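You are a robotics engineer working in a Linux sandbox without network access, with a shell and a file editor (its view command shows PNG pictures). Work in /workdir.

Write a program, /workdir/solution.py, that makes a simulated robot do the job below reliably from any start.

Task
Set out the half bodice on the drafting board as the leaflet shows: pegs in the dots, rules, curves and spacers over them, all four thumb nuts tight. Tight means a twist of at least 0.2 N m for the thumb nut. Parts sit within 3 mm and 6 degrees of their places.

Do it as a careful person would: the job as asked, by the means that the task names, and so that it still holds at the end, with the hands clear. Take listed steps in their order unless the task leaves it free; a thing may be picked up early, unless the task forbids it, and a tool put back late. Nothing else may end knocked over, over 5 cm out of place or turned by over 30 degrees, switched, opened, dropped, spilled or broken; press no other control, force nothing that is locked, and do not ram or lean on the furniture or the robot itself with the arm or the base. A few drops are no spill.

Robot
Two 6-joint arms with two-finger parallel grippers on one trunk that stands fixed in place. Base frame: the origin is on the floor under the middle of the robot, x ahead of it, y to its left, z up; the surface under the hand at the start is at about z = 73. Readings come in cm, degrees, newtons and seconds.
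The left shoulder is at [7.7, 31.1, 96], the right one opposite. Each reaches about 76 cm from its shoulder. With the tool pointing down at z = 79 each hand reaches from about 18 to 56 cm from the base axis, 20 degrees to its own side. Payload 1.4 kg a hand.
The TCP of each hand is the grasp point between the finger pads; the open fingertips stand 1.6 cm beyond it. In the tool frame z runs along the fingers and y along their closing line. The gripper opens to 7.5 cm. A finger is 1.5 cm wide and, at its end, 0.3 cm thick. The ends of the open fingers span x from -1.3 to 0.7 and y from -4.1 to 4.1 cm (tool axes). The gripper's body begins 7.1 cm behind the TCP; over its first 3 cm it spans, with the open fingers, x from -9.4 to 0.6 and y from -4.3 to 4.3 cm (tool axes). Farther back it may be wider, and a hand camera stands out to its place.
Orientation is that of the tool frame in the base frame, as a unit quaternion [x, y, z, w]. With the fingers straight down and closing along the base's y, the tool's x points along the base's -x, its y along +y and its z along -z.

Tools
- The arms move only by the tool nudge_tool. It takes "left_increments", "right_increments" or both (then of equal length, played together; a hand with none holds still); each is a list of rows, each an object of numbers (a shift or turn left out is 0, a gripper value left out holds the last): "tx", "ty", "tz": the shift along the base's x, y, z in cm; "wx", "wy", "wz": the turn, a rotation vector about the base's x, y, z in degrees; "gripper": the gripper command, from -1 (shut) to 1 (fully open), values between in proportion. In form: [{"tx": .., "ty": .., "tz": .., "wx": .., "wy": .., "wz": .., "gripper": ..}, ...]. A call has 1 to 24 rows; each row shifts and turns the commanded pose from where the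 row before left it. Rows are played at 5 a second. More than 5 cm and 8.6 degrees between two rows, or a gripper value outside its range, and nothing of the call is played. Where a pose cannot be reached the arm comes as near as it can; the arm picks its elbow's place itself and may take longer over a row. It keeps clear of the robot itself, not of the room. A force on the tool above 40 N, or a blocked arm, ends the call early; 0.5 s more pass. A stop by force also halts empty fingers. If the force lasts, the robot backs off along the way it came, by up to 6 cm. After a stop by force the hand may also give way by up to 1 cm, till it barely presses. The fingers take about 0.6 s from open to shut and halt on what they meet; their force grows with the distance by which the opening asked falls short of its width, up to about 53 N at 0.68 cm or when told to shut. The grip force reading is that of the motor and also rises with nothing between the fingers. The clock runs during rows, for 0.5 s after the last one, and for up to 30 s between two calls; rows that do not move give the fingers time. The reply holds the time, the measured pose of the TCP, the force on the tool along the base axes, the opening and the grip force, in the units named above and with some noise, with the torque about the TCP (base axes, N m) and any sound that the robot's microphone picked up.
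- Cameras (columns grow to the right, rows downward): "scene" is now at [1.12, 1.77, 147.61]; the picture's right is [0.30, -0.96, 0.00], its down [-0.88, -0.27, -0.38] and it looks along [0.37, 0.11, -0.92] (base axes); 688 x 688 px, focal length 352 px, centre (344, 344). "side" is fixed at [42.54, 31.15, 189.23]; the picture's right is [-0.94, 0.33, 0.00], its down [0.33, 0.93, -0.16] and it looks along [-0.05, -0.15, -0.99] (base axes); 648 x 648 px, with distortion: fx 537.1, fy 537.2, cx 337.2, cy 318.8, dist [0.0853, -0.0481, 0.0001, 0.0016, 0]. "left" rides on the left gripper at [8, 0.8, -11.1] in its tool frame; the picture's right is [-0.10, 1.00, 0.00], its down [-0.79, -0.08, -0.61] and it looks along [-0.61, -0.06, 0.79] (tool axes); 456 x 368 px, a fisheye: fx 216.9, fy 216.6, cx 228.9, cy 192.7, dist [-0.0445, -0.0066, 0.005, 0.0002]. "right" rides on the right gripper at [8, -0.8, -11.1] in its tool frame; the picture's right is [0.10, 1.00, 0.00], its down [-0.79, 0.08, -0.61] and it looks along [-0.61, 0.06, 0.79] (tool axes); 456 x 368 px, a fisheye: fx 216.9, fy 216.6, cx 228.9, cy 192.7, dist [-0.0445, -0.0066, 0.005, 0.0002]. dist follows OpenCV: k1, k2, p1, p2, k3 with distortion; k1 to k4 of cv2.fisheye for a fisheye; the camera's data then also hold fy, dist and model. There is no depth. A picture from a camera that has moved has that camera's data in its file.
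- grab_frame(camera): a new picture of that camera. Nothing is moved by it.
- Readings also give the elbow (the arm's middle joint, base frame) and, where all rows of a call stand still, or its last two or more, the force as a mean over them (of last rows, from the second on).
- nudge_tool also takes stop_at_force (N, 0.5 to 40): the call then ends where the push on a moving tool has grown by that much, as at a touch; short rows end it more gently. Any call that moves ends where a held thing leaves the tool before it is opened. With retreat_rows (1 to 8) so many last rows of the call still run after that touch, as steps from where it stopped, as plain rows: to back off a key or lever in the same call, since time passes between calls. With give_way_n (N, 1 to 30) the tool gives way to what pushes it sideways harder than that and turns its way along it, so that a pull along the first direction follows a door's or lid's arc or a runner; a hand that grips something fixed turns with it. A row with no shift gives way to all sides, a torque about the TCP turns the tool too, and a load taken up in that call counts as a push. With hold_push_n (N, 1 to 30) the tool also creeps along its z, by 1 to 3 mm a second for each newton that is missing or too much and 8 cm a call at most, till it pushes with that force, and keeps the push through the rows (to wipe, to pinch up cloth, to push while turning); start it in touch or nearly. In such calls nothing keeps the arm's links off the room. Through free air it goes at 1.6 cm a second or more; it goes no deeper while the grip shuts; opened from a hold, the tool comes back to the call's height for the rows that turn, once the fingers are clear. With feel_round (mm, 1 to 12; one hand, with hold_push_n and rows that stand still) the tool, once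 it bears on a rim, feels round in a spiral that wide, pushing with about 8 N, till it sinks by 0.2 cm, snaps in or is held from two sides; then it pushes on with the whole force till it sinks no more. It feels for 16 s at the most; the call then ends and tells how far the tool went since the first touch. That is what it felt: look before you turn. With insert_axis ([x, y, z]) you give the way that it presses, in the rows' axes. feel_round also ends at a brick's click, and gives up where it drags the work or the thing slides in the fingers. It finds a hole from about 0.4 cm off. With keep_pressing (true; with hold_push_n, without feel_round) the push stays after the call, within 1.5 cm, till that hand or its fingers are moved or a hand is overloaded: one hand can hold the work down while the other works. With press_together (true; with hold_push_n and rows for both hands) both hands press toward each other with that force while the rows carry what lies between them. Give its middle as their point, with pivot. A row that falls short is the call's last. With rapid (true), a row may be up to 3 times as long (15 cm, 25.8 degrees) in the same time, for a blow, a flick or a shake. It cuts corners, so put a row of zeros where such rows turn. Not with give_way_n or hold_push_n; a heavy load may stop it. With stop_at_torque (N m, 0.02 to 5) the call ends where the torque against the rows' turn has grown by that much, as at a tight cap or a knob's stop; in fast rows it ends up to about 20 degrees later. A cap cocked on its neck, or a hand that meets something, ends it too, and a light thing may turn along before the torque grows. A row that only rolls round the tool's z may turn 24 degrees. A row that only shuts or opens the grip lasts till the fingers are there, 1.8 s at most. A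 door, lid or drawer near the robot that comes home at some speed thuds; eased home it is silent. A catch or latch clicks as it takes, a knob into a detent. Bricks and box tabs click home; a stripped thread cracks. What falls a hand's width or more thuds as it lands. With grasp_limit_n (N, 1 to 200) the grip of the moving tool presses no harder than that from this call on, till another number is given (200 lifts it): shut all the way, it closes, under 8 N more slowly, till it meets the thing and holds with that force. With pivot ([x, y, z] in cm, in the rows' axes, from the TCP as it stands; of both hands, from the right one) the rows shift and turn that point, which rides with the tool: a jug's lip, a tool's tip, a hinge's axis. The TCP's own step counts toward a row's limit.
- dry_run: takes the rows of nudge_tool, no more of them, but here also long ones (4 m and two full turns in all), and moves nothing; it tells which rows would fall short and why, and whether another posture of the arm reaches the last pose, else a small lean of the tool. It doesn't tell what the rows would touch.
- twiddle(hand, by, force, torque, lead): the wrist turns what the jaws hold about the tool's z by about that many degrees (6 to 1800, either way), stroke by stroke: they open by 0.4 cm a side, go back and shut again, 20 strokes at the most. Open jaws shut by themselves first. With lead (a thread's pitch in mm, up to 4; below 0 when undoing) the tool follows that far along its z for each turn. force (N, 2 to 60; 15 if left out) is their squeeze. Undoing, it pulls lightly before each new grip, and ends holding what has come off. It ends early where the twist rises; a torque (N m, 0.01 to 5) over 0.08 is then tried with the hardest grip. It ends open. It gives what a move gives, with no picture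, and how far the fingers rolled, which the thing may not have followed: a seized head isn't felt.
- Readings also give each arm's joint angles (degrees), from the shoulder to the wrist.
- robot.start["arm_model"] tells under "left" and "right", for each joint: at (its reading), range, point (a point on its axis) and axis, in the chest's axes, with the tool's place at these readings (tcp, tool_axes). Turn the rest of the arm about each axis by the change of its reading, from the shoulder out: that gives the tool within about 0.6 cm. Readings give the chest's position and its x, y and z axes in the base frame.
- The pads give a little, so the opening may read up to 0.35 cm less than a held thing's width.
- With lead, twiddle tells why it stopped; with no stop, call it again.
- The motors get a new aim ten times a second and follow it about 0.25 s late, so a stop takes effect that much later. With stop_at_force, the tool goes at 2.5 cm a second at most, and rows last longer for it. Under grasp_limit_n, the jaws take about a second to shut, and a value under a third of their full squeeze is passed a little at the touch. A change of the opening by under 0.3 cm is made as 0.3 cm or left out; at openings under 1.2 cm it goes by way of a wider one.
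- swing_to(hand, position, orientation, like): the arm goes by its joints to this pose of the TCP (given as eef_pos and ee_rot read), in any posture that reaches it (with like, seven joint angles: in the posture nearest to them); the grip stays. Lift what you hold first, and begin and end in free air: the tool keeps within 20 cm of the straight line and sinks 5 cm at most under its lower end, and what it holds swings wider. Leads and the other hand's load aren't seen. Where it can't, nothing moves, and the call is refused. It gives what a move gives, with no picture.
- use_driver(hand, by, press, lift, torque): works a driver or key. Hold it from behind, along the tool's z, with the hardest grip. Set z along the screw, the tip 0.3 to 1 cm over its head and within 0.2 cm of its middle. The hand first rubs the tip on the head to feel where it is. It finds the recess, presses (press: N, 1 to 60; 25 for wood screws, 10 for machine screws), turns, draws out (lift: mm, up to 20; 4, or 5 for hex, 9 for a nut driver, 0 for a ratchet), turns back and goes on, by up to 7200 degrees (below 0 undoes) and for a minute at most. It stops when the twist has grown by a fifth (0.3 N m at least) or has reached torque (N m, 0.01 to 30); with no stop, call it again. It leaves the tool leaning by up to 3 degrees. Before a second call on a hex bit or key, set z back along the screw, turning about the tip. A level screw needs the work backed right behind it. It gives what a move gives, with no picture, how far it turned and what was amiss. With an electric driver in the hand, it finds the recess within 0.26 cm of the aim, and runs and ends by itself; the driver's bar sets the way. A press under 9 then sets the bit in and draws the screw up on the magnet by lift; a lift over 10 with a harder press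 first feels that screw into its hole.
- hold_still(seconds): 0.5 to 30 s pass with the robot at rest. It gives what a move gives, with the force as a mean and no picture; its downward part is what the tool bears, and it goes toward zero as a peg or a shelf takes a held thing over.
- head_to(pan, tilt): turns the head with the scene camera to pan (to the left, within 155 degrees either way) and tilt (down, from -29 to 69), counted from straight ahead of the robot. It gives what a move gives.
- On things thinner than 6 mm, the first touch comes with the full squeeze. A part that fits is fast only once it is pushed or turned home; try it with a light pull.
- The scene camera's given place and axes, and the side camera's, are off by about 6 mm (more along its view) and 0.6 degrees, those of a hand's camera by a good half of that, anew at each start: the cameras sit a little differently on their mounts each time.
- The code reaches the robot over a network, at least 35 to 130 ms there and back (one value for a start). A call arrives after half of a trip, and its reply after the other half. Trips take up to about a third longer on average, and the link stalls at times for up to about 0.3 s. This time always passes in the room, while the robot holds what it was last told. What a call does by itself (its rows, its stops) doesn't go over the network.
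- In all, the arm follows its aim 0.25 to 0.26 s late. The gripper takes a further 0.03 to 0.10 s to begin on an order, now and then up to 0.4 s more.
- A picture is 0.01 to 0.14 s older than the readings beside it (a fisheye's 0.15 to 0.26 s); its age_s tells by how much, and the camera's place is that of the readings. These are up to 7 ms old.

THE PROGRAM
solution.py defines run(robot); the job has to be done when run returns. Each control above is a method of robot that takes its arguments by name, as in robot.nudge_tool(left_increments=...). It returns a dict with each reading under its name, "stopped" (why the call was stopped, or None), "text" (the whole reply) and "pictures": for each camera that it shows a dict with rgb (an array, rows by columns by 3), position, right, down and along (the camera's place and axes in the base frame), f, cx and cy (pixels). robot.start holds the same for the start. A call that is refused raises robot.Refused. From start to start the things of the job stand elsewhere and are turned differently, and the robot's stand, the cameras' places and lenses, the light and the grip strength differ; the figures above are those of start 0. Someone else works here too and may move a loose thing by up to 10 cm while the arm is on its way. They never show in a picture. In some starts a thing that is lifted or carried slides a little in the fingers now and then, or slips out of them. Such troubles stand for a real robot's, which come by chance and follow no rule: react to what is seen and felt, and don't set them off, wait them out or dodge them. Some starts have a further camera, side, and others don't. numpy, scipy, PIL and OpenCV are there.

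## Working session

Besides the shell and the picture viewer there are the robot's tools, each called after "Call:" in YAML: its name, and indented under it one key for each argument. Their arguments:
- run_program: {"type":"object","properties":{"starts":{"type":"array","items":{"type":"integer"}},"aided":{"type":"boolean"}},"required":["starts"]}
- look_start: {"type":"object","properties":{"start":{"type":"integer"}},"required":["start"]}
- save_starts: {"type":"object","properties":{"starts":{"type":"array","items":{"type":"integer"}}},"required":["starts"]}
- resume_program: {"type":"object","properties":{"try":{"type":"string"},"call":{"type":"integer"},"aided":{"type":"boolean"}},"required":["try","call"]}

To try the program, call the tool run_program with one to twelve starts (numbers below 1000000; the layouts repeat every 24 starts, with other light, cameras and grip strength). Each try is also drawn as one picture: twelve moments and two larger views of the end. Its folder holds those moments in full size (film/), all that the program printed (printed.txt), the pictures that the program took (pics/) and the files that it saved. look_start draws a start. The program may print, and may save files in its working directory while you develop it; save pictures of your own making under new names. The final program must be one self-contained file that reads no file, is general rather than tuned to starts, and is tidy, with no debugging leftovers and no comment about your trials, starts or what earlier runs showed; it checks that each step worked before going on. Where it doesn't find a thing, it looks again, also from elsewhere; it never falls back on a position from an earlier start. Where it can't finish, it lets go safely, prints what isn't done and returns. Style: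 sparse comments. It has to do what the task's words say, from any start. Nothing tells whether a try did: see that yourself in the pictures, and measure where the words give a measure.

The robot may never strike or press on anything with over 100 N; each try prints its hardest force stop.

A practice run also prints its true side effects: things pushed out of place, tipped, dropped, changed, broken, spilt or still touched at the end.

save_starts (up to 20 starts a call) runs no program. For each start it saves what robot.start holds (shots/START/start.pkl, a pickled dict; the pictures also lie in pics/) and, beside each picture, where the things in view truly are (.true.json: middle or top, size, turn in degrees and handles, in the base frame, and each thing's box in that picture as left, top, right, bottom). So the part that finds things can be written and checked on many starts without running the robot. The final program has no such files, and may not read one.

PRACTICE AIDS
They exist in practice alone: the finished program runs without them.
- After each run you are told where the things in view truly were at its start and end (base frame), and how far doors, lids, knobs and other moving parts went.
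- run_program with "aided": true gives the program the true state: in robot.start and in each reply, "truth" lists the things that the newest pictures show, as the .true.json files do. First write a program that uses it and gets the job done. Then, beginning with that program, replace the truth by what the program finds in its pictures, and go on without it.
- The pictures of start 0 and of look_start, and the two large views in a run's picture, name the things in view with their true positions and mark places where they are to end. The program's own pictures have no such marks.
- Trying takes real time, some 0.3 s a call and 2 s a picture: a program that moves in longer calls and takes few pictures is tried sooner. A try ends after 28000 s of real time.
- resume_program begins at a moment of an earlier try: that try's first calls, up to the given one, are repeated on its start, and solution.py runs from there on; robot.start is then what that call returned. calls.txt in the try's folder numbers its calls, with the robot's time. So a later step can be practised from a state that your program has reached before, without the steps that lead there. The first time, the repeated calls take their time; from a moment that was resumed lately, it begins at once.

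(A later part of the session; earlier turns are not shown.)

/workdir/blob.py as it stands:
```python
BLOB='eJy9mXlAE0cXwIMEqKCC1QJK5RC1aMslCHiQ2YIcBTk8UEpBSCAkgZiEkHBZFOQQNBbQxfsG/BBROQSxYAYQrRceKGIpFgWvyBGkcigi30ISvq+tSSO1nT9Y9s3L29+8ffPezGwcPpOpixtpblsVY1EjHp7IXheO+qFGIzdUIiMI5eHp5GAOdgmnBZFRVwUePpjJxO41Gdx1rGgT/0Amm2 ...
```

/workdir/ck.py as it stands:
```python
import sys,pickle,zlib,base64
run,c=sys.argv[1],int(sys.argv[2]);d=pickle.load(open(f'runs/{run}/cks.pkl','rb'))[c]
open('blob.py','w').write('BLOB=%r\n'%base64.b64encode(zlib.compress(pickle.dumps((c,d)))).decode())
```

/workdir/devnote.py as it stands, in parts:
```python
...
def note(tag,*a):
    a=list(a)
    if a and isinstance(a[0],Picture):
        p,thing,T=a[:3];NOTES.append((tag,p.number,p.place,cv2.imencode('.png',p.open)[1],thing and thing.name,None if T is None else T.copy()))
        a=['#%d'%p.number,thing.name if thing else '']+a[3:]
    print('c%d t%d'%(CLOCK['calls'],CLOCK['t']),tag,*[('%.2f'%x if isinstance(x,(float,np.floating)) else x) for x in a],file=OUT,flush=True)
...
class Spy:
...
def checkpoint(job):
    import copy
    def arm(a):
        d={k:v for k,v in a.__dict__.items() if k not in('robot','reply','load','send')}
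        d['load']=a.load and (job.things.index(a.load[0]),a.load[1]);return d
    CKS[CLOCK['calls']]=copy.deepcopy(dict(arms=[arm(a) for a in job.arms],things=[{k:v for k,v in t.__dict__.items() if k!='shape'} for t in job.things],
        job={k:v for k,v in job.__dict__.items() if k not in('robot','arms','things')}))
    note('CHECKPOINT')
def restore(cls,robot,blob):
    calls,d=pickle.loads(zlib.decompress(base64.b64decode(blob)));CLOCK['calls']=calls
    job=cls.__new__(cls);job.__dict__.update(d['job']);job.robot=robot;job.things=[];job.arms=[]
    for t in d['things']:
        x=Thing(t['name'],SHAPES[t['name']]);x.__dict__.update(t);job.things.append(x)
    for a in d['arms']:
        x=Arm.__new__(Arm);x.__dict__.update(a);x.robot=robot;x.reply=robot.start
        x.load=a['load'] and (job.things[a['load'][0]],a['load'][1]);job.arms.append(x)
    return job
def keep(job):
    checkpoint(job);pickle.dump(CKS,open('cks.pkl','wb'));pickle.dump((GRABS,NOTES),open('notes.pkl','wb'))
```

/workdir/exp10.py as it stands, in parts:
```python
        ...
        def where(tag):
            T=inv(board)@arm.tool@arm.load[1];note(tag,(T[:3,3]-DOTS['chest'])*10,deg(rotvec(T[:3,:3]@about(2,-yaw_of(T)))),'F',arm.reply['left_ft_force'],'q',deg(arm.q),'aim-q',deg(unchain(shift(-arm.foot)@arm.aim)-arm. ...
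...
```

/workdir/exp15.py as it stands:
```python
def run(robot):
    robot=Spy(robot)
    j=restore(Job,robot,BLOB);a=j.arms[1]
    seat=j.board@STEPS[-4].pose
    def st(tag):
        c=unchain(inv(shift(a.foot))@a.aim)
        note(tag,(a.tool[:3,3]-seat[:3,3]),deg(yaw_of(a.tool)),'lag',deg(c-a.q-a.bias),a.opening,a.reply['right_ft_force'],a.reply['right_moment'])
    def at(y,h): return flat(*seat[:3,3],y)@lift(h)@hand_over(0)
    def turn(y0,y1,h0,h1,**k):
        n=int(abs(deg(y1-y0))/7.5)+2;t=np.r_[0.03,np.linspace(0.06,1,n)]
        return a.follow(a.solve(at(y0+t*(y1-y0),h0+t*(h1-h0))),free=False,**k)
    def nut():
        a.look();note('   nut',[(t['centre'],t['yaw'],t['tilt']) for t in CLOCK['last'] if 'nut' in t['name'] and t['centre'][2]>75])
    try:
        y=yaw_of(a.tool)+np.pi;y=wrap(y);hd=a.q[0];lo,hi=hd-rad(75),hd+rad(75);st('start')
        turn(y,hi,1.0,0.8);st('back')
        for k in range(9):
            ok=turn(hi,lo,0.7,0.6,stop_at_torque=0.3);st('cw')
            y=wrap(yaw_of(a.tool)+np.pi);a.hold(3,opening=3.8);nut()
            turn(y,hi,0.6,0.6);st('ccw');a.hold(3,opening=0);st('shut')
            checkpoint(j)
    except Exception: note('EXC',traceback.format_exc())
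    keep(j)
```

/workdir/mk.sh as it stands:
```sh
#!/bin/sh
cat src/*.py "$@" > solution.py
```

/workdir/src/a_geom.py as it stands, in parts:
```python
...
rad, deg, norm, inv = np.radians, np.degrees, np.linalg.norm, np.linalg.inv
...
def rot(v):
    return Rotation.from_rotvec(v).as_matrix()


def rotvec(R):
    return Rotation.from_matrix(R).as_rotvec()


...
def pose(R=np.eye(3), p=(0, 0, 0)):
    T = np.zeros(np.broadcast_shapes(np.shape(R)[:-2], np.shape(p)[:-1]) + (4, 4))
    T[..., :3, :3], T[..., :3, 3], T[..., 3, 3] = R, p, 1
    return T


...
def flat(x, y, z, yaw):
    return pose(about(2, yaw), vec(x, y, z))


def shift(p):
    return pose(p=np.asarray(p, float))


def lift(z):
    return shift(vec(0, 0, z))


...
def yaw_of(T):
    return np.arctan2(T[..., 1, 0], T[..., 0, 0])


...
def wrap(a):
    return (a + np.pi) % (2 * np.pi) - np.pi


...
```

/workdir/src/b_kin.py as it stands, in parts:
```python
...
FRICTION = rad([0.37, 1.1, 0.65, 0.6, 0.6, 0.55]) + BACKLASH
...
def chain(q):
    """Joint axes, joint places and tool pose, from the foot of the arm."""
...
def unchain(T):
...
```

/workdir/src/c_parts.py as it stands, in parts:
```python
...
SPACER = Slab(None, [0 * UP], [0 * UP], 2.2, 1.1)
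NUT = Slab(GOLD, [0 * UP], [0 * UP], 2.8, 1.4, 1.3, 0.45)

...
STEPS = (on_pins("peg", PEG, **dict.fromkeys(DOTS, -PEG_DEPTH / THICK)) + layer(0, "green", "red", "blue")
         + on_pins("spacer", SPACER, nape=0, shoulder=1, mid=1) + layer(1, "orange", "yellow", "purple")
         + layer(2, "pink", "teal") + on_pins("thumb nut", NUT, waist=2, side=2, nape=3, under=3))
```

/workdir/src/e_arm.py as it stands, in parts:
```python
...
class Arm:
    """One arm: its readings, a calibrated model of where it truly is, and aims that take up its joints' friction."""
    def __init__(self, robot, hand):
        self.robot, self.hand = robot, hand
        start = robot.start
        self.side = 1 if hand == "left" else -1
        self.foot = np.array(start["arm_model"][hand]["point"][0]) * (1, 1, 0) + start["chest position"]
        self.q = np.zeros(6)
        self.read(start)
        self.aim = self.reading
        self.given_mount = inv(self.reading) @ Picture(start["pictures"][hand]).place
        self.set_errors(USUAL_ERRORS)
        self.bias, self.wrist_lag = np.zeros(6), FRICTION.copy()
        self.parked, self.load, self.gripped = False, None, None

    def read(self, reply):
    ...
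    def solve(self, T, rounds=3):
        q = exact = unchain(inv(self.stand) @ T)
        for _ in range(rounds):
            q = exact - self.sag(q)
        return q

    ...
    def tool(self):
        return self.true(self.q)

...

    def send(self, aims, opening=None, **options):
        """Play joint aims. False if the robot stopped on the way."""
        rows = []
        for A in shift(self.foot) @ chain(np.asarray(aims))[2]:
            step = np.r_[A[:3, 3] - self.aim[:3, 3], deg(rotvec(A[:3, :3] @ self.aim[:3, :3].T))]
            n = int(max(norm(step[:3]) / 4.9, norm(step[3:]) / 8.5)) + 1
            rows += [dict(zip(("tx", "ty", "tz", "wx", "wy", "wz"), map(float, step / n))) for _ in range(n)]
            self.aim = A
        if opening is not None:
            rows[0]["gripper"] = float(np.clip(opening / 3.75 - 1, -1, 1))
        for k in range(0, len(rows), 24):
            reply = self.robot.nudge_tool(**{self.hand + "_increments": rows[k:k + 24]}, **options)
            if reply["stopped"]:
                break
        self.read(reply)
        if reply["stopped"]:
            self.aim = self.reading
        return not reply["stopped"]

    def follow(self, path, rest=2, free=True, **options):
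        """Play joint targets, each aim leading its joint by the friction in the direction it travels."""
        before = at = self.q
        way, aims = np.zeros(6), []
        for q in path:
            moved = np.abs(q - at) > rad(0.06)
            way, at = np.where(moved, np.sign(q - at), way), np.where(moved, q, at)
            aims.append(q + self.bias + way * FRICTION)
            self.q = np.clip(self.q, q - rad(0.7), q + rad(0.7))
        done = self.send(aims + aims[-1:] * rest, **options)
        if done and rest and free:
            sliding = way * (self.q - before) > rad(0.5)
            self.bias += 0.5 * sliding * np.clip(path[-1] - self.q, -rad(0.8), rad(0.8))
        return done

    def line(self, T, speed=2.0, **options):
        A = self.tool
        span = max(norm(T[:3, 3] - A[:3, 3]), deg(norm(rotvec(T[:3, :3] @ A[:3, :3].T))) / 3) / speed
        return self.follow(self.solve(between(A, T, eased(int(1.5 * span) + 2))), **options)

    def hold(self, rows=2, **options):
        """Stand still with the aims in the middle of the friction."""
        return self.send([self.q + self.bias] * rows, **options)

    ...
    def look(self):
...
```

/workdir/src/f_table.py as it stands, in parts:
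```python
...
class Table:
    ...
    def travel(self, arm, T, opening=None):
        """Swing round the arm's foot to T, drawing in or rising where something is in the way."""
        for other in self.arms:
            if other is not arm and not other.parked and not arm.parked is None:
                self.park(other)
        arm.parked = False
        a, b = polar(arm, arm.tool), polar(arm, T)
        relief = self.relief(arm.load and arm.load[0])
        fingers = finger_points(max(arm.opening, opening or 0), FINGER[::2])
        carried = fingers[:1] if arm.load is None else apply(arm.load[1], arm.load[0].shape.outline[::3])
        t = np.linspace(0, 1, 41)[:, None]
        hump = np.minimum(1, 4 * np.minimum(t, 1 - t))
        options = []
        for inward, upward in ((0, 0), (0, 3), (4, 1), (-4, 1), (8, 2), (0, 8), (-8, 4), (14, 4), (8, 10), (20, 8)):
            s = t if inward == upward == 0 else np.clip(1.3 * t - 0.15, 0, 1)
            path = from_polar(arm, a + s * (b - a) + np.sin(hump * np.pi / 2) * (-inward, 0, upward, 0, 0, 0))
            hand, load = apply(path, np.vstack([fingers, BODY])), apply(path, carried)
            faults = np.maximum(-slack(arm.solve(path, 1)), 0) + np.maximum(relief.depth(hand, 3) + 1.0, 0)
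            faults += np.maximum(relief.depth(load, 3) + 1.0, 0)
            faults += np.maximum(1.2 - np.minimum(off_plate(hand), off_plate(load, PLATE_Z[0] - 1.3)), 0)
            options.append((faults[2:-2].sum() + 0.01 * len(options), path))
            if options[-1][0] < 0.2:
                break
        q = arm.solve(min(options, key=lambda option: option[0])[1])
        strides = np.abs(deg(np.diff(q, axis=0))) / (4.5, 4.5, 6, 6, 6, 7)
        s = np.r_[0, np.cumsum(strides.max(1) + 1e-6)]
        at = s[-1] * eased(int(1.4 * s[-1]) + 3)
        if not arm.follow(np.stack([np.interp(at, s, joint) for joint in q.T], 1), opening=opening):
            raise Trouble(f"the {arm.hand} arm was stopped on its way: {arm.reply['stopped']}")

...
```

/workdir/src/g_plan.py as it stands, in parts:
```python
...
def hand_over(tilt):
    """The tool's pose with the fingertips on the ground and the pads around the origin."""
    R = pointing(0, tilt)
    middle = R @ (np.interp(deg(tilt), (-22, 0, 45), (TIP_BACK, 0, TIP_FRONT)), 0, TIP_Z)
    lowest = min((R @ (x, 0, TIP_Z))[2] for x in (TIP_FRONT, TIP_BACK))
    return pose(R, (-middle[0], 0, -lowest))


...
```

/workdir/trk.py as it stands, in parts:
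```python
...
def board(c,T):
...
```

```bash
cd /workdir; python3 ck.py 025_start0 962; python3 - <<'E'
s=open('exp15.py').read();s=s[:s.index("        turn(y,hi,1.0,0.8)")]
s+='''        a.hold(3,opening=3.8);turn(hi,hi,0.6,4);st('up')
        for name,k,grip in(('plain',{},0),('torque',dict(stop_at_torque=.3),0),('grip',{},1)):
            for _ in range(4):
                turn(hi,lo,4,4,**k)
                if grip:a.hold(3,opening=3.8)
                turn(lo,hi,4,4);st(name)
                if grip:a.hold(3,opening=2)
    except Exception: note('EXC',traceback.format_exc())
    keep(j)
'''
open('exp16.py','w').write(s)
E
./mk.sh devnote.py blob.py exp16.py
```

```text
(no output)
```

Call:
resume_program:
  try: "025_start0"
  call: 962

```text
start 0: the program ran to its end; ended at 1859 s after 58 calls; force stops 0; side effects: none; picture: runs/026_start0/film.png
truly, at the start (base frame, cm): drafting board middle [31.7, 17.3, 75.9], turned -93.0 degrees; brass peg middle [52.7, 38.1, 75.8], turned 99.0 degrees; brass peg middle [53.3, 34.2, 75.8], turned 99.0 degrees; brass peg middle [53.9, 30.2, 75.8], turned 99.0 degrees; brass peg middle [54.5, 26.3, 75.8], turned 99.0 degrees; brass peg middle [55.1, 22.3, 75.8], turned 99.0 degrees; blue centre line rule middle [34.4, 45.2, 73.4], turned -3.0 degrees; red armhole line rule middle [27.7, 58.7, 73.4], turned -7.0 degrees; green side seam rule middle [27.6, -11.7, 73.4], turned -6.0 degrees; yellow chest line rule middle [29.1, 51.3, 73.4], turned 178.0 degrees; orange waist line rule middle [42.0, 66.0, 73.4], turned 8.0 degrees; purple neckline curve middle [21.8, -23.1, 73.4], turned -95.0 degrees; teal shoulder rule middle [45.5, -26.1, 73.4], turned -92.0 degrees; pink armhole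 curve middle [34.3, -23.6, 73.4], turned -97.0 degrees; black spacer middle [56.1, 1.0, 73.4], turned 151.0 degrees; black spacer middle [58.7, -17.0, 73.4], turned 103.0 degrees
truly, at the end (base frame, cm): drafting board middle [31.7, 17.3, 75.9], turned -93.0 degrees; brass peg middle [25.5, 35.3, 76.0], turned 42.0 degrees; blue centre line rule middle [43.6, 12.9, 75.6], turned -93.0 degrees; red armhole line rule middle [25.1, 25.1, 75.6], turned -93.0 degrees; green side seam rule middle [20.3, 6.3, 75.6], turned -84.0 degrees; yellow chest line rule middle [31.7, 14.7, 76.4], turned 177.0 degrees; orange waist line rule middle [32.0, -3.2, 76.4], turned -3.0 degrees; purple neckline curve middle [40.1, 33.4, 76.4], turned -93.0 degrees; teal shoulder rule middle [30.6, 36.3, 77.2], turned -168.0 degrees; pink armhole curve middle [22.3, 20.3, 77.2], turned -93.0 degrees; black spacer middle [35.9, 37.4, 75.6], turned -172.0 degrees; black spacer middle [25.5, 35.3, 76.4], turned 136.0 degrees; thumb nut middle [53.8, 12.9, 73.7], turned -70.0 degrees; thumb nut middle [54.9, -5.5, 73.7], turned -37.0 degrees; thumb nut middle [42.8, -3.6, 77.8], turned 178.0 degrees; thumb nut middle [67.9, -7.0, 73.7], turned -19.0 degrees
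```

```bash
cd /workdir; grep -v CHECK runs/026_start0/notes.txt | cut -c1-200
```

```text
c962 t0 start [ 0.17 -0.06  1.85] -71.37 lag [-0.   -0.61  0.89 -1.41  0.08  0.1 ] 2.61 [-10.3, -8.1, -0.2] [0.26, -0.45, -0.03]
c964 t1700 up [ 0.54 -0.11  5.72] -65.05 lag [-0.18 -2.38  1.72 -0.9   0.26 -0.07] 3.81 [-0.6, 0.0, -2.2] [0.11, -0.02, -0.03]
c968 t1713 plain [0.53 0.03 5.39] -64.79 lag [ 0.95 -2.97  3.47 -2.25 -0.6   0.23] 3.81 [9.4, 6.1, -0.4] [-0.08, 0.0, -0.04]
c972 t1725 plain [0.54 0.12 5.38] -64.85 lag [ 0.9  -3.08  3.67 -2.25 -0.52  0.13] 3.81 [9.2, 5.9, -0.4] [-0.04, 0.06, -0.05]
c976 t1737 plain [0.53 0.12 5.38] -64.70 lag [ 0.86 -3.23  3.92 -2.52 -0.61  0.23] 3.81 [7.6, 5.3, -0.9] [-0.05, 0.03, -0.06]
c980 t1750 plain [0.59 0.04 5.3 ] -64.72 lag [ 0.98 -3.07  3.46 -2.06 -0.61  0.33] 3.81 [8.8, 7.3, -0.8] [-0.07, 0.06, -0.07]
c984 t1762 torque [0.68 0.08 5.24] -64.59 lag [ 1.06 -3.2   3.58 -1.93 -0.5   0.53] 3.81 [8.6, 6.4, -0.9] [-0.02, 0.05, -0.08]
c988 t1775 torque [0.66 0.05 5.2 ] -64.58 lag [ 1.03 -3.25  3.56 -1.97 -0.59  0.52] 3.81 [8.4, 5.7, -1.0] [-0.06, 0.04, -0.06]
c992 t1787 torque [ 0.75 -0.01  5.29] -64.63 lag [ 1.19 -3.32  3.89 -2.26 -0.52  0.63] 3.81 [7.9, 5.7, -0.7] [-0.06, 0.03, -0.07]
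c996 t1799 torque [0.74 0.03 5.21] -64.66 lag [ 1.12 -3.47  3.98 -2.24 -0.59  0.53] 3.81 [8.1, 5.1, -0.5] [-0.04, 0.01, -0.06]
c1001 t1813 grip [ 0.81 -0.02  5.25] -64.68 lag [ 1.24 -3.36  3.89 -2.13 -0.5   0.63] 3.81 [5.9, 5.0, -0.5] [-0.06, 0.05, -0.07]
c1007 t1828 grip [ 0.84 -0.    5.15] -64.59 lag [ 1.24 -3.76  4.38 -2.45 -0.51  0.73] 3.81 [7.6, 5.3, -0.7] [-0.05, 0.01, -0.02]
c1013 t1843 grip [ 0.79 -0.06  5.19] -64.58 lag [ 1.24 -3.46  3.91 -2.22 -0.6   0.73] 3.81 [5.7, 3.2, -0.6] [-0.02, 0.02, -0.06]
c1019 t1858 grip [ 0.82 -0.05  5.2 ] -64.39 lag [ 1.24 -3.59  4.18 -2.43 -0.6   0.93] 3.81 [7.6, 4.7, -0.4] [-0.07, 0.08, -0.08]
```

```bash
cd /workdir; cat > exp16.py <<'E'
def run(robot):
    robot=Spy(robot)
    def go(rows): return robot.nudge_tool(right_increments=rows)
    def probe(tag):
        go([dict(tx=-3,ty=-2,tz=3,wz=-8),{},{}]);r=go([dict(tx=1,ty=1,tz=-1,wz=3),dict(tx=1,ty=.5,tz=-1,wz=3),dict(tx=1,ty=.5,tz=-1,wz=2),{},{},{}])
        note(tag,r['right_eef_pos'],deg(rotvec(Rotation.from_quat(r['right_ee_rot']).as_matrix()@R0.T)))
    R0=Rotation.from_quat(robot.start['right_ee_rot']).as_matrix()
    go([dict(gripper=0.1),{},{},dict(tz=3),dict(tz=3)]);probe('0');probe('0')
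    for k,v in(('tx',.014),('tx',.044),('tx',.144),('wz',.014),('wz',.144)):
        for _ in range(3): go([{k:v}]*23+[{k:-23*v}])
        probe(k+str(v))
    for _ in range(4): go([dict(wz=-8)]*12+[dict(wz=8)]*12)
    probe('swing')
    for _ in range(4): go([dict(tx=-2)]*5+[dict(ty=2)]*5+[dict(tx=2)]*5+[dict(ty=-2)]*5)
    probe('square')
    for _ in range(4): go([dict(wz=-8,tx=.1,wy=.5)]*12+[dict(wz=8,tx=-.1,wy=-.5)]*12)
    probe('swing2')
    for _ in range(12): go([{}])
    probe('still')
E
./mk.sh devnote.py blob.py exp16.py
```

```text
(no output)
```

Call:
resume_program:
  try: "025_start0"
  call: 962

```text
start 0: the program ran to its end; ended at 1875 s after 62 calls; force stops 0; side effects: none; picture: runs/027_start0/film.png
truly, at the start (base frame, cm): drafting board middle [31.7, 17.3, 75.9], turned -93.0 degrees; brass peg middle [52.7, 38.1, 75.8], turned 99.0 degrees; brass peg middle [53.3, 34.2, 75.8], turned 99.0 degrees; brass peg middle [53.9, 30.2, 75.8], turned 99.0 degrees; brass peg middle [54.5, 26.3, 75.8], turned 99.0 degrees; brass peg middle [55.1, 22.3, 75.8], turned 99.0 degrees; blue centre line rule middle [34.4, 45.2, 73.4], turned -3.0 degrees; red armhole line rule middle [27.7, 58.7, 73.4], turned -7.0 degrees; green side seam rule middle [27.6, -11.7, 73.4], turned -6.0 degrees; yellow chest line rule middle [29.1, 51.3, 73.4], turned 178.0 degrees; orange waist line rule middle [42.0, 66.0, 73.4], turned 8.0 degrees; purple neckline curve middle [21.8, -23.1, 73.4], turned -95.0 degrees; teal shoulder rule middle [45.5, -26.1, 73.4], turned -92.0 degrees; pink armhole curve middle [34.3, -23.6, 73.4], turned -97.0 degrees; black spacer middle [56.1, 1.0, 73.4], turned 151.0 degrees; black spacer middle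 [58.7, -17.0, 73.4], turned 103.0 degrees
truly, at the end (base frame, cm): drafting board middle [31.7, 17.3, 75.9], turned -93.0 degrees; brass peg middle [44.4, 29.4, 76.0], turned 43.0 degrees; brass peg middle [43.7, 14.2, 76.0], turned 12.0 degrees; brass peg middle [25.5, 35.3, 76.0], turned 42.0 degrees; brass peg middle [24.6, 15.0, 76.0], turned 162.0 degrees; blue centre line rule middle [43.6, 12.9, 75.6], turned -93.0 degrees; red armhole line rule middle [25.1, 25.1, 75.6], turned -93.0 degrees; green side seam rule middle [20.3, 6.3, 75.6], turned -84.0 degrees; yellow chest line rule middle [31.7, 14.7, 76.4], turned 177.0 degrees; orange waist line rule middle [32.0, -3.2, 76.4], turned -3.0 degrees; purple neckline curve middle [40.1, 33.4, 76.4], turned -93.0 degrees; teal shoulder rule middle [30.6, 36.3, 77.2], turned -168.0 degrees; pink armhole curve middle [22.3, 20.3, 77.2], turned -93.0 degrees; black spacer middle [35.9, 37.4, 75.6], turned -172.0 degrees; black spacer middle [25.5, 35.3, 76.4], turned 136.0 degrees; thumb nut middle [53.8, 12.9, 73.7], turned -70.0 degrees
```

```bash
cd /workdir; grep -v CHECK runs/027_start0/notes.txt | cut -c1-200
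```

```text
c3 t1702 0 [43.43, -3.27, 85.28] [ 1.14 -1.36 -0.24]
c5 t1705 0 [43.43, -3.29, 85.43] [ 1.14 -1.36 -0.24]
c10 t1725 tx0.014 [43.13, -3.33, 85.23] [ 1.23 -1.43 -0.24]
c15 t1744 tx0.044 [43.08, -3.3, 85.36] [ 1.07 -1.45 -0.49]
c20 t1763 tx0.144 [42.83, -3.4, 85.54] [ 0.92 -1.48 -0.23]
c25 t1782 wz0.014 [42.87, -3.32, 85.43] [ 0.99 -1.55 -0.65]
c30 t1802 wz0.144 [42.72, -3.49, 85.3] [ 0.96 -1.39 -0.81]
c36 t1826 swing [42.8, -3.44, 85.36] [ 0.6  -1.7  -0.79]
c42 t1837 square [22.59, 15.25, 82.51] [ 1.55 -2.03  7.38]
c48 t1862 swing2 [22.76, 15.43, 82.36] [ 1.37 -1.9   7.8 ]
c62 t1875 still [22.92, 15.45, 81.9] [ 1.49 -1.97  8.46]
```

```bash
cd /workdir; sed -n '996,1006p' runs/027_start0/calls.txt; cat > exp16.py <<'E'
def run(robot):
    def go(rows):
        r=robot.nudge_tool(right_increments=rows);note(r['right_eef_pos'],r['stopped'],list(r)[:3],[l for l in r['text'].split('\n') if not l.startswith(('left_','right_','chest','head'))])
    for _ in range(3): go([dict(tx=-2)]*5+[dict(ty=2)]*5+[dict(tx=2)]*5+[dict(ty=-2)]*5)
E
./mk.sh devnote.py blob.py exp16.py
```

```text
996 1823.7 s nudge_tool
997 1824.8 s nudge_tool
998 1826.6 s nudge_tool
999 1830.0 s nudge_tool
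1000 1832.4 s nudge_tool
1001 1834.0 s nudge_tool
1002 1834.8 s nudge_tool
1003 1835.6 s nudge_tool
1004 1837.6 s nudge_tool
1005 1843.0 s nudge_tool
1006 1848.4 s nudge_tool
```

Call:
resume_program:
  try: "027_start0"
  call: 998

```text
start 0: the program ran to its end; ended at 1834 s after 3 calls; force stops 0; side effects: none; picture: runs/028_start0/film.png
truly, at the start (base frame, cm): drafting board middle [31.7, 17.3, 75.9], turned -93.0 degrees; brass peg middle [52.7, 38.1, 75.8], turned 99.0 degrees; brass peg middle [53.3, 34.2, 75.8], turned 99.0 degrees; brass peg middle [53.9, 30.2, 75.8], turned 99.0 degrees; brass peg middle [54.5, 26.3, 75.8], turned 99.0 degrees; brass peg middle [55.1, 22.3, 75.8], turned 99.0 degrees; blue centre line rule middle [34.4, 45.2, 73.4], turned -3.0 degrees; red armhole line rule middle [27.7, 58.7, 73.4], turned -7.0 degrees; green side seam rule middle [27.6, -11.7, 73.4], turned -6.0 degrees; yellow chest line rule middle [29.1, 51.3, 73.4], turned 178.0 degrees; orange waist line rule middle [42.0, 66.0, 73.4], turned 8.0 degrees; purple neckline curve middle [21.8, -23.1, 73.4], turned -95.0 degrees; teal shoulder rule middle [45.5, -26.1, 73.4], turned -92.0 degrees; pink armhole curve middle [34.3, -23.6, 73.4], turned -97.0 degrees; black spacer middle [56.1, 1.0, 73.4], turned 151.0 degrees; black spacer middle [58.7, -17.0, 73.4], turned 103.0 degrees
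truly, at the end (base frame, cm): drafting board middle [31.7, 17.3, 75.9], turned -93.0 degrees; brass peg middle [44.4, 29.4, 76.0], turned 43.0 degrees; brass peg middle [43.7, 14.2, 76.0], turned 12.0 degrees; brass peg middle [25.5, 35.3, 76.0], turned 42.0 degrees; brass peg middle [24.6, 15.0, 76.0], turned 162.0 degrees; blue centre line rule middle [43.6, 12.9, 75.6], turned -93.0 degrees; red armhole line rule middle [25.1, 25.1, 75.6], turned -93.0 degrees; green side seam rule middle [20.3, 6.3, 75.6], turned -84.0 degrees; yellow chest line rule middle [31.7, 14.7, 76.4], turned 177.0 degrees; orange waist line rule middle [32.0, -3.2, 76.4], turned -3.0 degrees; purple neckline curve middle [40.1, 33.4, 76.4], turned -93.0 degrees; teal shoulder rule middle [30.6, 36.3, 77.2], turned -168.0 degrees; pink armhole curve middle [22.3, 20.3, 77.2], turned -93.0 degrees; black spacer middle [35.9, 37.4, 75.6], turned -172.0 degrees; black spacer middle [25.5, 35.3, 76.4], turned 136.0 degrees; thumb nut middle [53.8, 12.9, 73.7], turned -70.0 degrees
```

```bash
cd /workdir; cat runs/028_start0/notes.txt | cut -c1-600
```

```text
c0 t0 [39.02, 6.94, 85.58] None ['stopped', 'text', 'time_s'] ['time_s: 1830.0', 'right hand out of reach, approached as far as the arm can: row 14 (row 14: joint 4 at its end (1 is at the shoulder); short by 1.9 cm and 0.0 degrees)', "right joints allow a turn about the tool's z of: [0.0, -50.0]"]
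c0 t0 [29.47, 13.68, 85.21] None ['stopped', 'text', 'time_s'] ['time_s: 1832.4', 'right hand out of reach, approached as far as the arm can: row 9 (row 9: joint 4 at its end (1 is at the shoulder); short by 1.2 cm and 0.0 degrees)', "right joints allow a turn about the tool's z of: [0.0, -70.0]"]
c0 t0 [20.44, 12.83, 83.89] None ['stopped', 'text', 'time_s'] ['time_s: 1834.0', "right hand out of reach, approached as far as the arm can: row 5 (row 5: the arm would meet the robot's body; short by 0.9 cm and 0.0 degrees)", "right joints allow a turn about the tool's z of: [160.0, 0.0]"]
```

```bash
cd /workdir; python3 - <<'E'
s=open('src/e_arm.py').read()
old=s[s.index("    def send("):s.index("    def line(")]
new='''    def send(self, aims, opening=None, **options):
        """Play joint aims. False if the robot stopped on the way."""
        rows = []
        for A in shift(self.foot) @ chain(np.asarray(aims))[2]:
            step = np.r_[A[:3, 3] - self.aim[:3, 3], deg(rotvec(A[:3, :3] @ self.aim[:3, :3].T))]
            n = int(max(norm(step[:3]) / 4.9, norm(step[3:]) / 8.5)) + 1
            step = np.round(step / n, 2)
            rows += [dict(zip(("tx", "ty", "tz", "wx", "wy", "wz"), map(float, step))) for _ in range(n)]
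            self.aim = pose(rot(n * rad(step[3:])) @ self.aim[:3, :3], self.aim[:3, 3] + n * step[:3])
        if opening is not None:
            rows[0]["gripper"] = float(np.clip(opening / 3.75 - 1, -1, 1))
        for k in range(0, len(rows), 24):
            self.read(self.robot.nudge_tool(**{self.hand + "_increments": rows[k:k + 24]}, **options))
            if self.reply["stopped"] or "out of reach" in self.reply["text"]:
                note("SHORT", self.reply["text"].split("\\n")[1][:200])  #D
                self.aim = self.reading
                return False
        return True

    def follow(self, path, rest=2, free=True, **options):
        """Play joint targets, each aim leading its joint by the friction in the direction it travels."""
        at, run, aims = self.q, np.zeros(6), []
        for q in path:
            step = np.where(np.abs(q - at) > rad(0.06), q - at, 0)
            at, run = at + step, np.where(step * run < 0, 0, run) + step
            aims.append(q + self.bias + np.sign(run) * FRICTION)
        self.q = np.clip(self.q, path[-1] - rad(0.7), path[-1] + rad(0.7))
        done = self.send(aims + aims[-1:] * rest, **options)
        if done and rest and free:
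            self.bias += 0.5 * (np.abs(run) > rad(1.2)) * np.clip(path[-1] - self.q, -rad(0.8), rad(0.8))
        return done

'''
print(old)
open('src/e_arm.py','w').write(s.replace(old,new))
E
```

```text
    def send(self, aims, opening=None, **options):
        """Play joint aims. False if the robot stopped on the way."""
        rows = []
        for A in shift(self.foot) @ chain(np.asarray(aims))[2]:
            step = np.r_[A[:3, 3] - self.aim[:3, 3], deg(rotvec(A[:3, :3] @ self.aim[:3, :3].T))]
            n = int(max(norm(step[:3]) / 4.9, norm(step[3:]) / 8.5)) + 1
            rows += [dict(zip(("tx", "ty", "tz", "wx", "wy", "wz"), map(float, step / n))) for _ in range(n)]
            self.aim = A
        if opening is not None:
            rows[0]["gripper"] = float(np.clip(opening / 3.75 - 1, -1, 1))
        for k in range(0, len(rows), 24):
            reply = self.robot.nudge_tool(**{self.hand + "_increments": rows[k:k + 24]}, **options)
            if reply["stopped"]:
                break
        self.read(reply)
        if reply["stopped"]:
            self.aim = self.reading
        return not reply["stopped"]

    def follow(self, path, rest=2, free=True, **options):
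        """Play joint targets, each aim leading its joint by the friction in the direction it travels."""
        before = at = self.q
        way, aims = np.zeros(6), []
        for q in path:
            moved = np.abs(q - at) > rad(0.06)
            way, at = np.where(moved, np.sign(q - at), way), np.where(moved, q, at)
            aims.append(q + self.bias + way * FRICTION)
            self.q = np.clip(self.q, q - rad(0.7), q + rad(0.7))
        done = self.send(aims + aims[-1:] * rest, **options)
        if done and rest and free:
            sliding = way * (self.q - before) > rad(0.5)
            self.bias += 0.5 * sliding * np.clip(path[-1] - self.q, -rad(0.8), rad(0.8))
        return done
```

```bash
cd /workdir; python3 - <<'E'
s=open('src/e_arm.py').read()
s=s.replace('''            self.read(self.robot.nudge_tool(**{self.hand + "_increments": rows[k:k + 24]}, **options))
            if self.reply["stopped"] or "out of reach" in self.reply["text"]:
                note("SHORT", self.reply["text"].split("\\n")[1][:200])  #D
                self.aim = self.reading
                return False
        return True
''','''            reply = self.robot.nudge_tool(**{self.hand + "_increments": rows[k:k + 24]}, **options)
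            cut_short = bool(reply["stopped"]) or "out of reach" in reply["text"]
            if cut_short:
                note("SHORT", reply["text"].split("\\n")[1][:200])  #D
                break
        self.read(reply)
        if cut_short:
            self.aim, self.astray = self.reading, True
        return not cut_short

    def find_aim(self):
        """After a call was cut short the commanded pose is only roughly known: set it anew."""
        goal = lift(0.5) @ self.reading
        try:
            self.read(self.robot.swing_to(hand=self.hand, position=goal[:3, 3].tolist(),
                                          orientation=Rotation.from_matrix(goal[:3, :3]).as_quat().tolist()))
            self.aim, self.astray = goal, False
        except self.robot.Refused:
            pass
''')
s=s.replace('''            aims.append(q + self.bias + np.sign(run) * FRICTION)
        self.q = np.clip(self.q, path[-1] - rad(0.7), path[-1] + rad(0.7))
''','''            aims.append(q + self.bias + np.sign(run) * FRICTION)
            self.q = np.clip(self.q, q - rad(0.7), q + rad(0.7))
''')
s=s.replace("self.parked, self.load, self.gripped = False, None, None","self.parked, self.astray, self.load, self.gripped = False, False, None, None")
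open('src/e_arm.py','w').write(s)
s=open('src/f_table.py').read()
s=s.replace("        arm.parked = False\n        a, b = polar","        arm.parked = False\n        if arm.astray:\n            arm.find_aim()\n        a, b = polar")
open('src/f_table.py','w').write(s)
s=open('devnote.py').read()
s=s.replace("x=Arm.__new__(Arm);x.__dict__.update(a)","x=Arm.__new__(Arm);x.astray=False;x.__dict__.update(a)")
open('devnote.py','w').write(s)
s=open('src/c_parts.py').read()
s=s.replace("2.8, 1.4, 1.3, 0.45)","2.76, 1.38, 1.4, 0.5)")
open('src/c_parts.py','w').write(s)
E
python3 ck.py 023_start0 907; cat > exp15.py <<'E'
def run(robot):
    robot=Spy(robot)
    j=restore(Job,robot,BLOB);a=j.arms[1]
    seat=j.board@STEPS[-4].pose
    def st(tag):
        c=unchain(inv(shift(a.foot))@a.aim)
        note(tag,(a.tool[:3,3]-seat[:3,3]),deg(wrap(yaw_of(a.tool)+np.pi)),'lag',deg(c-a.q-a.bias),a.opening,a.reply['right_ft_force'],a.reply['right_moment'])
    def at(y,h): return flat(*seat[:3,3],y)@lift(h)@hand_over(0)
    def turn(y0,y1,h0,h1,free=False,**k):
        n=int(abs(deg(y1-y0))/7.5)+2;t=np.r_[0.03,np.linspace(0.06,1,n)]
        return a.follow(a.solve(at(y0+t*(y1-y0),h0+t*(h1-h0))),free=free,**k)
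    def nut():
        a.look();note('   nut',[(t['centre'],t['yaw'],t['tilt']) for t in CLOCK['last'] if ('nut' in t['name'] or 'board' in t['name']) and t['centre'][2]>75])
    try:
        y=yaw_of(a.tool)+np.pi;y=wrap(y);hd=a.q[0];lo,hi=hd-rad(95),hd+rad(95);st('start')
        turn(y,hi,1.0,0.8);st('back')
        for k in range(16):
            checkpoint(j)
            ok=turn(hi,lo,0.7,0.6,stop_at_torque=0.25);st('cw')
            y=wrap(yaw_of(a.tool)+np.pi);a.hold(3,opening=3.8)
            if k%4==0 or k>7:nut()
            turn(y,hi,0.6,0.6,free=True);st('ccw');a.hold(3,opening=0)
            if not ok: break
        checkpoint(j)
        y=hi
        for k in range(22):
            y-=rad(2);a.follow([a.solve(at(y,.6))],free=False,rest=2);st('step')
            if k%4==3:nut()
        a.hold(3,opening=3.8);nut()
    except Exception: note('EXC',traceback.format_exc())
    keep(j)
E
./mk.sh devnote.py blob.py exp15.py
```

```text
(no output)
```

Call:
resume_program:
  try: "023_start0"
  call: 907
  aided: true

```text
start 0: the program ran to its end; ended at 1812 s after 106 calls; force stops 0; side effects: none; picture: runs/029_start0/film.png
truly, at the start (base frame, cm): drafting board middle [31.7, 17.3, 75.9], turned -93.0 degrees; brass peg middle [52.7, 38.1, 75.8], turned 99.0 degrees; brass peg middle [53.3, 34.2, 75.8], turned 99.0 degrees; brass peg middle [53.9, 30.2, 75.8], turned 99.0 degrees; brass peg middle [54.5, 26.3, 75.8], turned 99.0 degrees; brass peg middle [55.1, 22.3, 75.8], turned 99.0 degrees; blue centre line rule middle [34.4, 45.2, 73.4], turned -3.0 degrees; red armhole line rule middle [27.7, 58.7, 73.4], turned -7.0 degrees; green side seam rule middle [27.6, -11.7, 73.4], turned -6.0 degrees; yellow chest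 line rule middle [29.1, 51.3, 73.4], turned 178.0 degrees; orange waist line rule middle [42.0, 66.0, 73.4], turned 8.0 degrees; purple neckline curve middle [21.8, -23.1, 73.4], turned -95.0 degrees; teal shoulder rule middle [45.5, -26.1, 73.4], turned -92.0 degrees; pink armhole curve middle [34.3, -23.6, 73.4], turned -97.0 degrees; black spacer middle [56.1, 1.0, 73.4], turned 151.0 degrees; black spacer middle [58.7, -17.0, 73.4], turned 103.0 degrees
truly, at the end (base frame, cm): drafting board middle [31.7, 17.3, 75.9], turned -93.0 degrees; brass peg middle [25.5, 35.3, 76.0], turned 42.0 degrees; brass peg middle [24.6, 15.0, 76.0], turned 162.0 degrees; blue centre line rule middle [43.6, 12.9, 75.6], turned -93.0 degrees; red armhole line rule middle [25.1, 25.1, 75.6], turned -93.0 degrees; green side seam rule middle [20.3, 6.3, 75.6], turned -84.0 degrees; yellow chest line rule middle [31.7, 14.7, 76.4], turned 177.0 degrees; orange waist line rule middle [32.0, -3.2, 76.4], turned -3.0 degrees; purple neckline curve middle [40.1, 33.4, 76.4], turned -93.0 degrees; teal shoulder rule middle [30.6, 36.3, 77.2], turned -168.0 degrees; pink armhole curve middle [22.3, 20.3, 77.2], turned -93.0 degrees; black spacer middle [35.9, 37.4, 75.6], turned -172.0 degrees; black spacer middle [25.5, 35.3, 76.4], turned 135.0 degrees; thumb nut middle [53.8, 12.9, 73.7], turned -70.0 degrees; thumb nut middle [54.9, -5.5, 73.7], turned -37.0 degrees; thumb nut middle [42.8, -3.6, 77.5], turned 22.0 degrees
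```

```bash
cd /workdir; grep -v CHECK runs/029_start0/notes.txt | cut -c1-200 | tail -62
```

```text
c907 t0 start [-0.12 -0.15  3.09] 17.34 lag [-0.    2.41  0.   -0.    0.   -0.  ] 2.64 [-4.6, -2.5, 5.8] [0.0, -0.1, 0.0]
c908 t1563 back [0.02 0.01 2.7 ] 123.69 lag [ 0.84 -1.23  1.63 -1.06 -0.01 -5.04] 2.61 [6.9, 5.8, 1.2] [-0.03, 0.15, -0.8]
c910 t1572 cw [ 0.19 -0.17  2.64] -61.22 lag [-0.47 -0.87  1.3  -1.5   0.07  1.13] 2.58 [6.9, 4.9, 1.4] [-0.13, -0.01, 0.11]
c912 t1573    nut [([31.7, 17.3, 75.9], -93.0, 0), ([42.8, -3.6, 78.2], -134.0, 0)]
c914 t1580 ccw [-0.06 -0.11  1.91] 128.30 lag [ 0.58 -1.52  0.97 -0.98 -0.6  -0.64] 3.78 [7.2, 6.0, -1.9] [-0.06, 0.01, -0.04]
c917 t1590 cw [ 0.13 -0.17  1.78] -61.10 lag [-0.58 -1.7   0.77 -0.26 -0.13  1.13] 2.64 [6.3, 4.4, 0.7] [0.09, -0.24, 0.11]
c920 t1599 ccw [-0.12 -0.03  2.05] 128.32 lag [ 0.52 -1.18  0.51 -0.55 -0.6  -0.69] 3.75 [6.7, 5.0, -2.3] [-0.05, 0.03, -0.07]
c923 t1608 cw [ 0.16 -0.24  2.04] -61.18 lag [-0.51 -1.42  0.91 -0.69 -0.22  1.12] 2.67 [4.8, 3.1, -0.4] [-0.05, -0.06, 0.1]
c926 t1617 ccw [-0.1   0.02  2.05] 128.11 lag [ 0.53 -1.44  1.   -0.99 -0.5  -0.77] 3.78 [6.4, 5.0, -1.4] [-0.09, 0.01, -0.06]
c929 t1627 cw [ 0.16 -0.25  2.02] -60.99 lag [-0.51 -1.22  0.5  -0.22 -0.23  1.32] 2.61 [5.9, 4.0, -0.1] [0.01, -0.22, 0.1]
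c932 t1635 ccw [ 0.08 -0.    2.12] 128.31 lag [ 0.59 -1.26  0.75 -0.63 -0.61 -0.63] 3.81 [7.8, 6.2, -1.9] [-0.07, 0.03, -0.05]
c935 t1645 cw [ 0.12 -0.16  2.11] -60.86 lag [-0.63 -1.19  0.63 -0.39 -0.24  1.33] 2.58 [6.8, 4.7, -0.1] [-0.06, -0.09, 0.09]
c937 t1646    nut [([31.7, 17.3, 75.9], -93.0, 0), ([42.8, -3.6, 77.9], -170.0, 0)]
c939 t1653 ccw [-0.02  0.04  2.25] 128.29 lag [ 0.55 -1.05  0.52 -0.51 -0.51 -0.68] 3.78 [6.9, 5.1, -2.0] [-0.09, 0.03, -0.04]
c942 t1664 cw [ 0.16 -0.21  2.18] -60.88 lag [-0.6  -1.22  0.91 -0.74 -0.33  1.33] 2.64 [7.1, 5.2, -0.8] [-0.09, 0.01, 0.09]
c945 t1673 ccw [0.02 0.04 2.09] 128.34 lag [ 0.57 -1.24  0.69 -0.59 -0.49 -0.63] 3.84 [7.6, 5.9, -1.9] [-0.08, 0.08, -0.07]
c948 t1683 cw [ 0.16 -0.23  2.05] -60.90 lag [-0.57 -1.5   1.09 -0.84 -0.34  1.34] 2.67 [7.0, 4.7, -0.1] [0.03, -0.21, 0.13]
c951 t1691 ccw [-0.11 -0.03  2.14] 128.38 lag [ 0.54 -1.22  0.69 -0.78 -0.51 -0.64] 3.78 [6.7, 5.1, -1.7] [-0.1, 0.04, -0.05]
c954 t1702 cw [ 0.16 -0.24  2.08] -60.96 lag [-0.52 -1.24  0.65 -0.4  -0.22  1.33] 2.64 [7.7, 4.5, -0.8] [0.02, -0.21, 0.08]
c957 t1710 ccw [-0.02  0.09  2.27] 128.33 lag [ 0.53 -1.15  0.74 -0.71 -0.5  -0.68] 3.84 [7.9, 5.0, -1.3] [-0.09, 0.04, -0.08]
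c960 t1721 cw [ 0.18 -0.26  2.22] -60.96 lag [-0.52 -0.9   0.42 -0.29 -0.33  1.33] 2.55 [6.0, 3.7, -0.6] [0.11, -0.26, 0.08]
c962 t1722    nut [([31.7, 17.3, 75.9], -93.0, 0), ([42.8, -3.6, 77.7], 155.0, 0)]
c964 t1729 ccw [-0.04 -0.02  2.23] 128.24 lag [ 0.57 -1.19  0.75 -0.82 -0.53 -0.68] 3.75 [7.0, 4.3, -2.7] [-0.09, 0.0, -0.04]
c967 t1740 cw [ 0.14 -0.18  2.2 ] -60.85 lag [-0.64 -1.24  0.99 -0.83 -0.35  1.33] 2.58 [7.1, 4.8, -0.5] [0.02, -0.09, 0.13]
c969 t1741    nut [([31.7, 17.3, 75.9], -93.0, 0), ([42.8, -3.6, 77.6], -27.0, 0)]
c971 t1748 ccw [0.09 0.03 2.11] 128.49 lag [ 0.6  -1.17  0.57 -0.43 -0.6  -0.52] 3.78 [7.9, 6.6, -2.7] [-0.06, 0.0, -0.08]
c974 t1759 cw [ 0.1  -0.16  2.08] -60.73 lag [-0.76 -1.28  0.81 -0.57 -0.54  1.34] 2.64 [6.2, 4.6, 1.0] [0.09, -0.25, 0.07]
c976 t1760    nut [([31.7, 17.3, 75.9], -93.0, 0), ([42.8, -3.6, 77.5], 146.0, 0)]
c978 t1768 ccw [-0.04  0.02  2.15] 128.41 lag [ 0.53 -1.35  0.95 -0.95 -0.65 -0.64] 3.84 [8.6, 5.9, -1.3] [-0.06, 0.03, -0.05]
c980 t1776 STOP stopped in row 18 (right hand): the torque grew by the amount asked; the commanded pose is now the measured one
c980 t1776 SHORT left_eef_pos: [7.86, 58.65, 98.46]
c980 t1776 cw [ 0.36 -0.15  2.18] 14.29 lag [ 0.01  0.83 -0.32  0.31 -0.17  0.19] 2.67 [-1.6, -0.9, 0.9] [-0.01, -0.06, -0.2]
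c982 t1777    nut [([31.7, 17.3, 75.9], -93.0, 0), ([42.8, -3.6, 77.5], 32.0, 0)]
c983 t1782 ccw [ 0.08 -0.07  2.25] 129.93 lag [ 0.63 -1.01  0.42 -0.55 -0.6   0.68] 3.78 [7.7, 6.5, -2.0] [-0.07, -0.01, -0.07]
c985 t1784 step [ 0.02 -0.08  2.21] 129.88 lag [ 0.65  1.88 -1.96  1.25  0.75  4.25] 2.64 [-2.1, -4.1, -0.2] [-0.09, 0.34, 0.35]
c986 t1785 step [ 0.02 -0.05  2.19] 128.24 lag [ 0.58  1.88 -2.03  1.3  -0.02  4.54] 2.64 [-6.9, -8.5, 0.5] [0.17, -0.07, 0.51]
c987 t1787 step [ 0.06 -0.01  2.27] 126.54 lag [ 0.    1.9  -1.88  1.15 -0.04  4.81] 2.64 [-7.0, -6.5, 0.7] [0.17, -0.09, 0.54]
c988 t1788 step [ 0.07 -0.03  2.27] 124.94 lag [-0.03  1.88 -1.87  1.06 -0.13  5.18] 2.64 [-8.4, -7.8, -0.2] [0.09, 0.05, 0.58]
c989 t1788    nut [([31.7, 17.3, 75.9], -93.0, 0)]
c990 t1789 step [ 0.05 -0.04  2.15] 123.52 lag [-0.59  1.93 -2.24  1.37 -0.82  5.75] 2.64 [-6.6, -5.2, 0.3] [-0.17, 0.16, 0.6]
c991 t1790 step [ 0.04 -0.01  2.26] 120.92 lag [-0.64  1.52 -1.23  0.4  -0.81  5.11] 2.67 [-7.3, -6.3, -0.7] [-0.01, 0.03, 0.54]
c992 t1792 step [0.01 0.01 2.27] 118.81 lag [-0.69  1.57 -1.3   0.47 -0.81  4.94] 2.67 [-7.6, -6.9, -0.2] [0.03, 0.01, 0.51]
c993 t1793 step [-0.02  0.04  2.29] 116.69 lag [-0.71  1.78 -1.62  0.78 -0.72  4.79] 2.67 [-5.6, -6.4, -0.2] [-0.08, 0.09, 0.49]
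c994 t1793    nut [([31.7, 17.3, 75.9], -93.0, 0), ([42.8, -3.6, 77.5], 25.0, 0)]
c995 t1794 step [0.01 0.08 2.28] 114.55 lag [-0.74  1.63 -1.37  0.69 -0.04  4.62] 2.67 [-7.7, -7.0, -0.6] [0.02, 0.05, 0.41]
c996 t1795 step [-0.02  0.14  2.25] 111.86 lag [-0.81  1.39 -0.97  0.49 -0.03  3.87] 2.67 [-8.1, -6.5, -0.1] [0.04, 0.03, 0.37]
c997 t1797 step [-0.04  0.17  2.27] 109.84 lag [-0.87  1.69 -1.5   1.03 -0.03  3.79] 2.67 [-6.4, -4.7, 0.2] [-0.05, 0.14, 0.34]
c998 t1798 step [-0.04  0.12  2.26] 107.42 lag [-0.82  1.88 -1.85  1.36 -0.03  3.42] 2.67 [-8.0, -4.5, 0.5] [-0.08, 0.1, 0.25]
c999 t1798    nut [([31.7, 17.3, 75.9], -93.0, 0), ([42.8, -3.6, 77.5], 24.0, 0)]
c1000 t1799 step [-0.08  0.11  2.17] 104.94 lag [-0.82  1.94 -2.18  1.73 -0.03  2.93] 2.64 [-8.3, -5.8, 0.7] [-0.05, 0.06, 0.18]
c1001 t1800 step [-0.03  0.12  2.29] 102.61 lag [-0.8   1.88 -1.77  1.39 -0.03  2.63] 2.64 [-8.4, -5.7, -0.5] [-0.03, -0.07, 0.11]
c1002 t1801 step [-0.05  0.04  2.16] 100.15 lag [-0.72  1.94 -2.2   1.83 -0.03  2.25] 2.61 [-9.0, -5.4, 0.6] [-0.02, 0.03, 0.05]
c1003 t1803 step [-0.03  0.07  2.17] 98.38 lag [-0.74  1.89 -2.08  1.75 -0.03  2.44] 2.58 [-7.6, -4.5, 0.2] [-0.1, 0.13, 0.1]
c1004 t1803    nut [([31.7, 17.3, 75.9], -93.0, 0), ([42.8, -3.6, 77.5], 24.0, 0)]
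c1005 t1804 step [0.06 0.17 2.31] 97.14 lag [-0.81  1.77 -1.51  1.31 -0.03  3.14] 2.55 [-4.7, -2.8, -0.2] [-0.08, 0.08, 0.22]
c1006 t1805 step [-0.    0.1   2.18] 96.17 lag [-0.86  1.96 -2.17  1.66 -0.03  4.13] 2.55 [-4.5, -3.6, -0.5] [-0.04, 0.15, 0.29]
c1007 t1807 step [0.07 0.18 2.3 ] 94.93 lag [-0.92  1.85 -1.7   1.25 -0.02  4.82] 2.55 [-6.6, -5.4, 1.1] [-0.04, 0.12, 0.51]
c1008 t1808 step [-0.    0.12  2.18] 93.65 lag [-0.98  1.96 -2.21  1.54 -0.02  5.49] 2.55 [-6.3, -5.6, -0.6] [-0.03, 0.2, 0.65]
c1009 t1808    nut [([31.7, 17.3, 75.9], -93.0, 0), ([42.8, -3.6, 77.5], 24.0, 0)]
c1010 t1809 step [0.06 0.19 2.25] 92.08 lag [-1.02  1.88 -1.9   1.33 -0.02  5.87] 2.58 [-7.0, -4.7, 0.0] [-0.01, 0.21, 0.67]
c1011 t1810 step [-0.    0.15  2.18] 90.41 lag [-1.07  2.08 -2.43  1.69 -0.01  6.16] 2.58 [-7.5, -4.7, -0.5] [-0.01, 0.17, 0.73]
c1013 t1811    nut [([31.7, 17.3, 75.9], -93.0, 0), ([42.8, -3.6, 77.5], 22.0, 0)]
```

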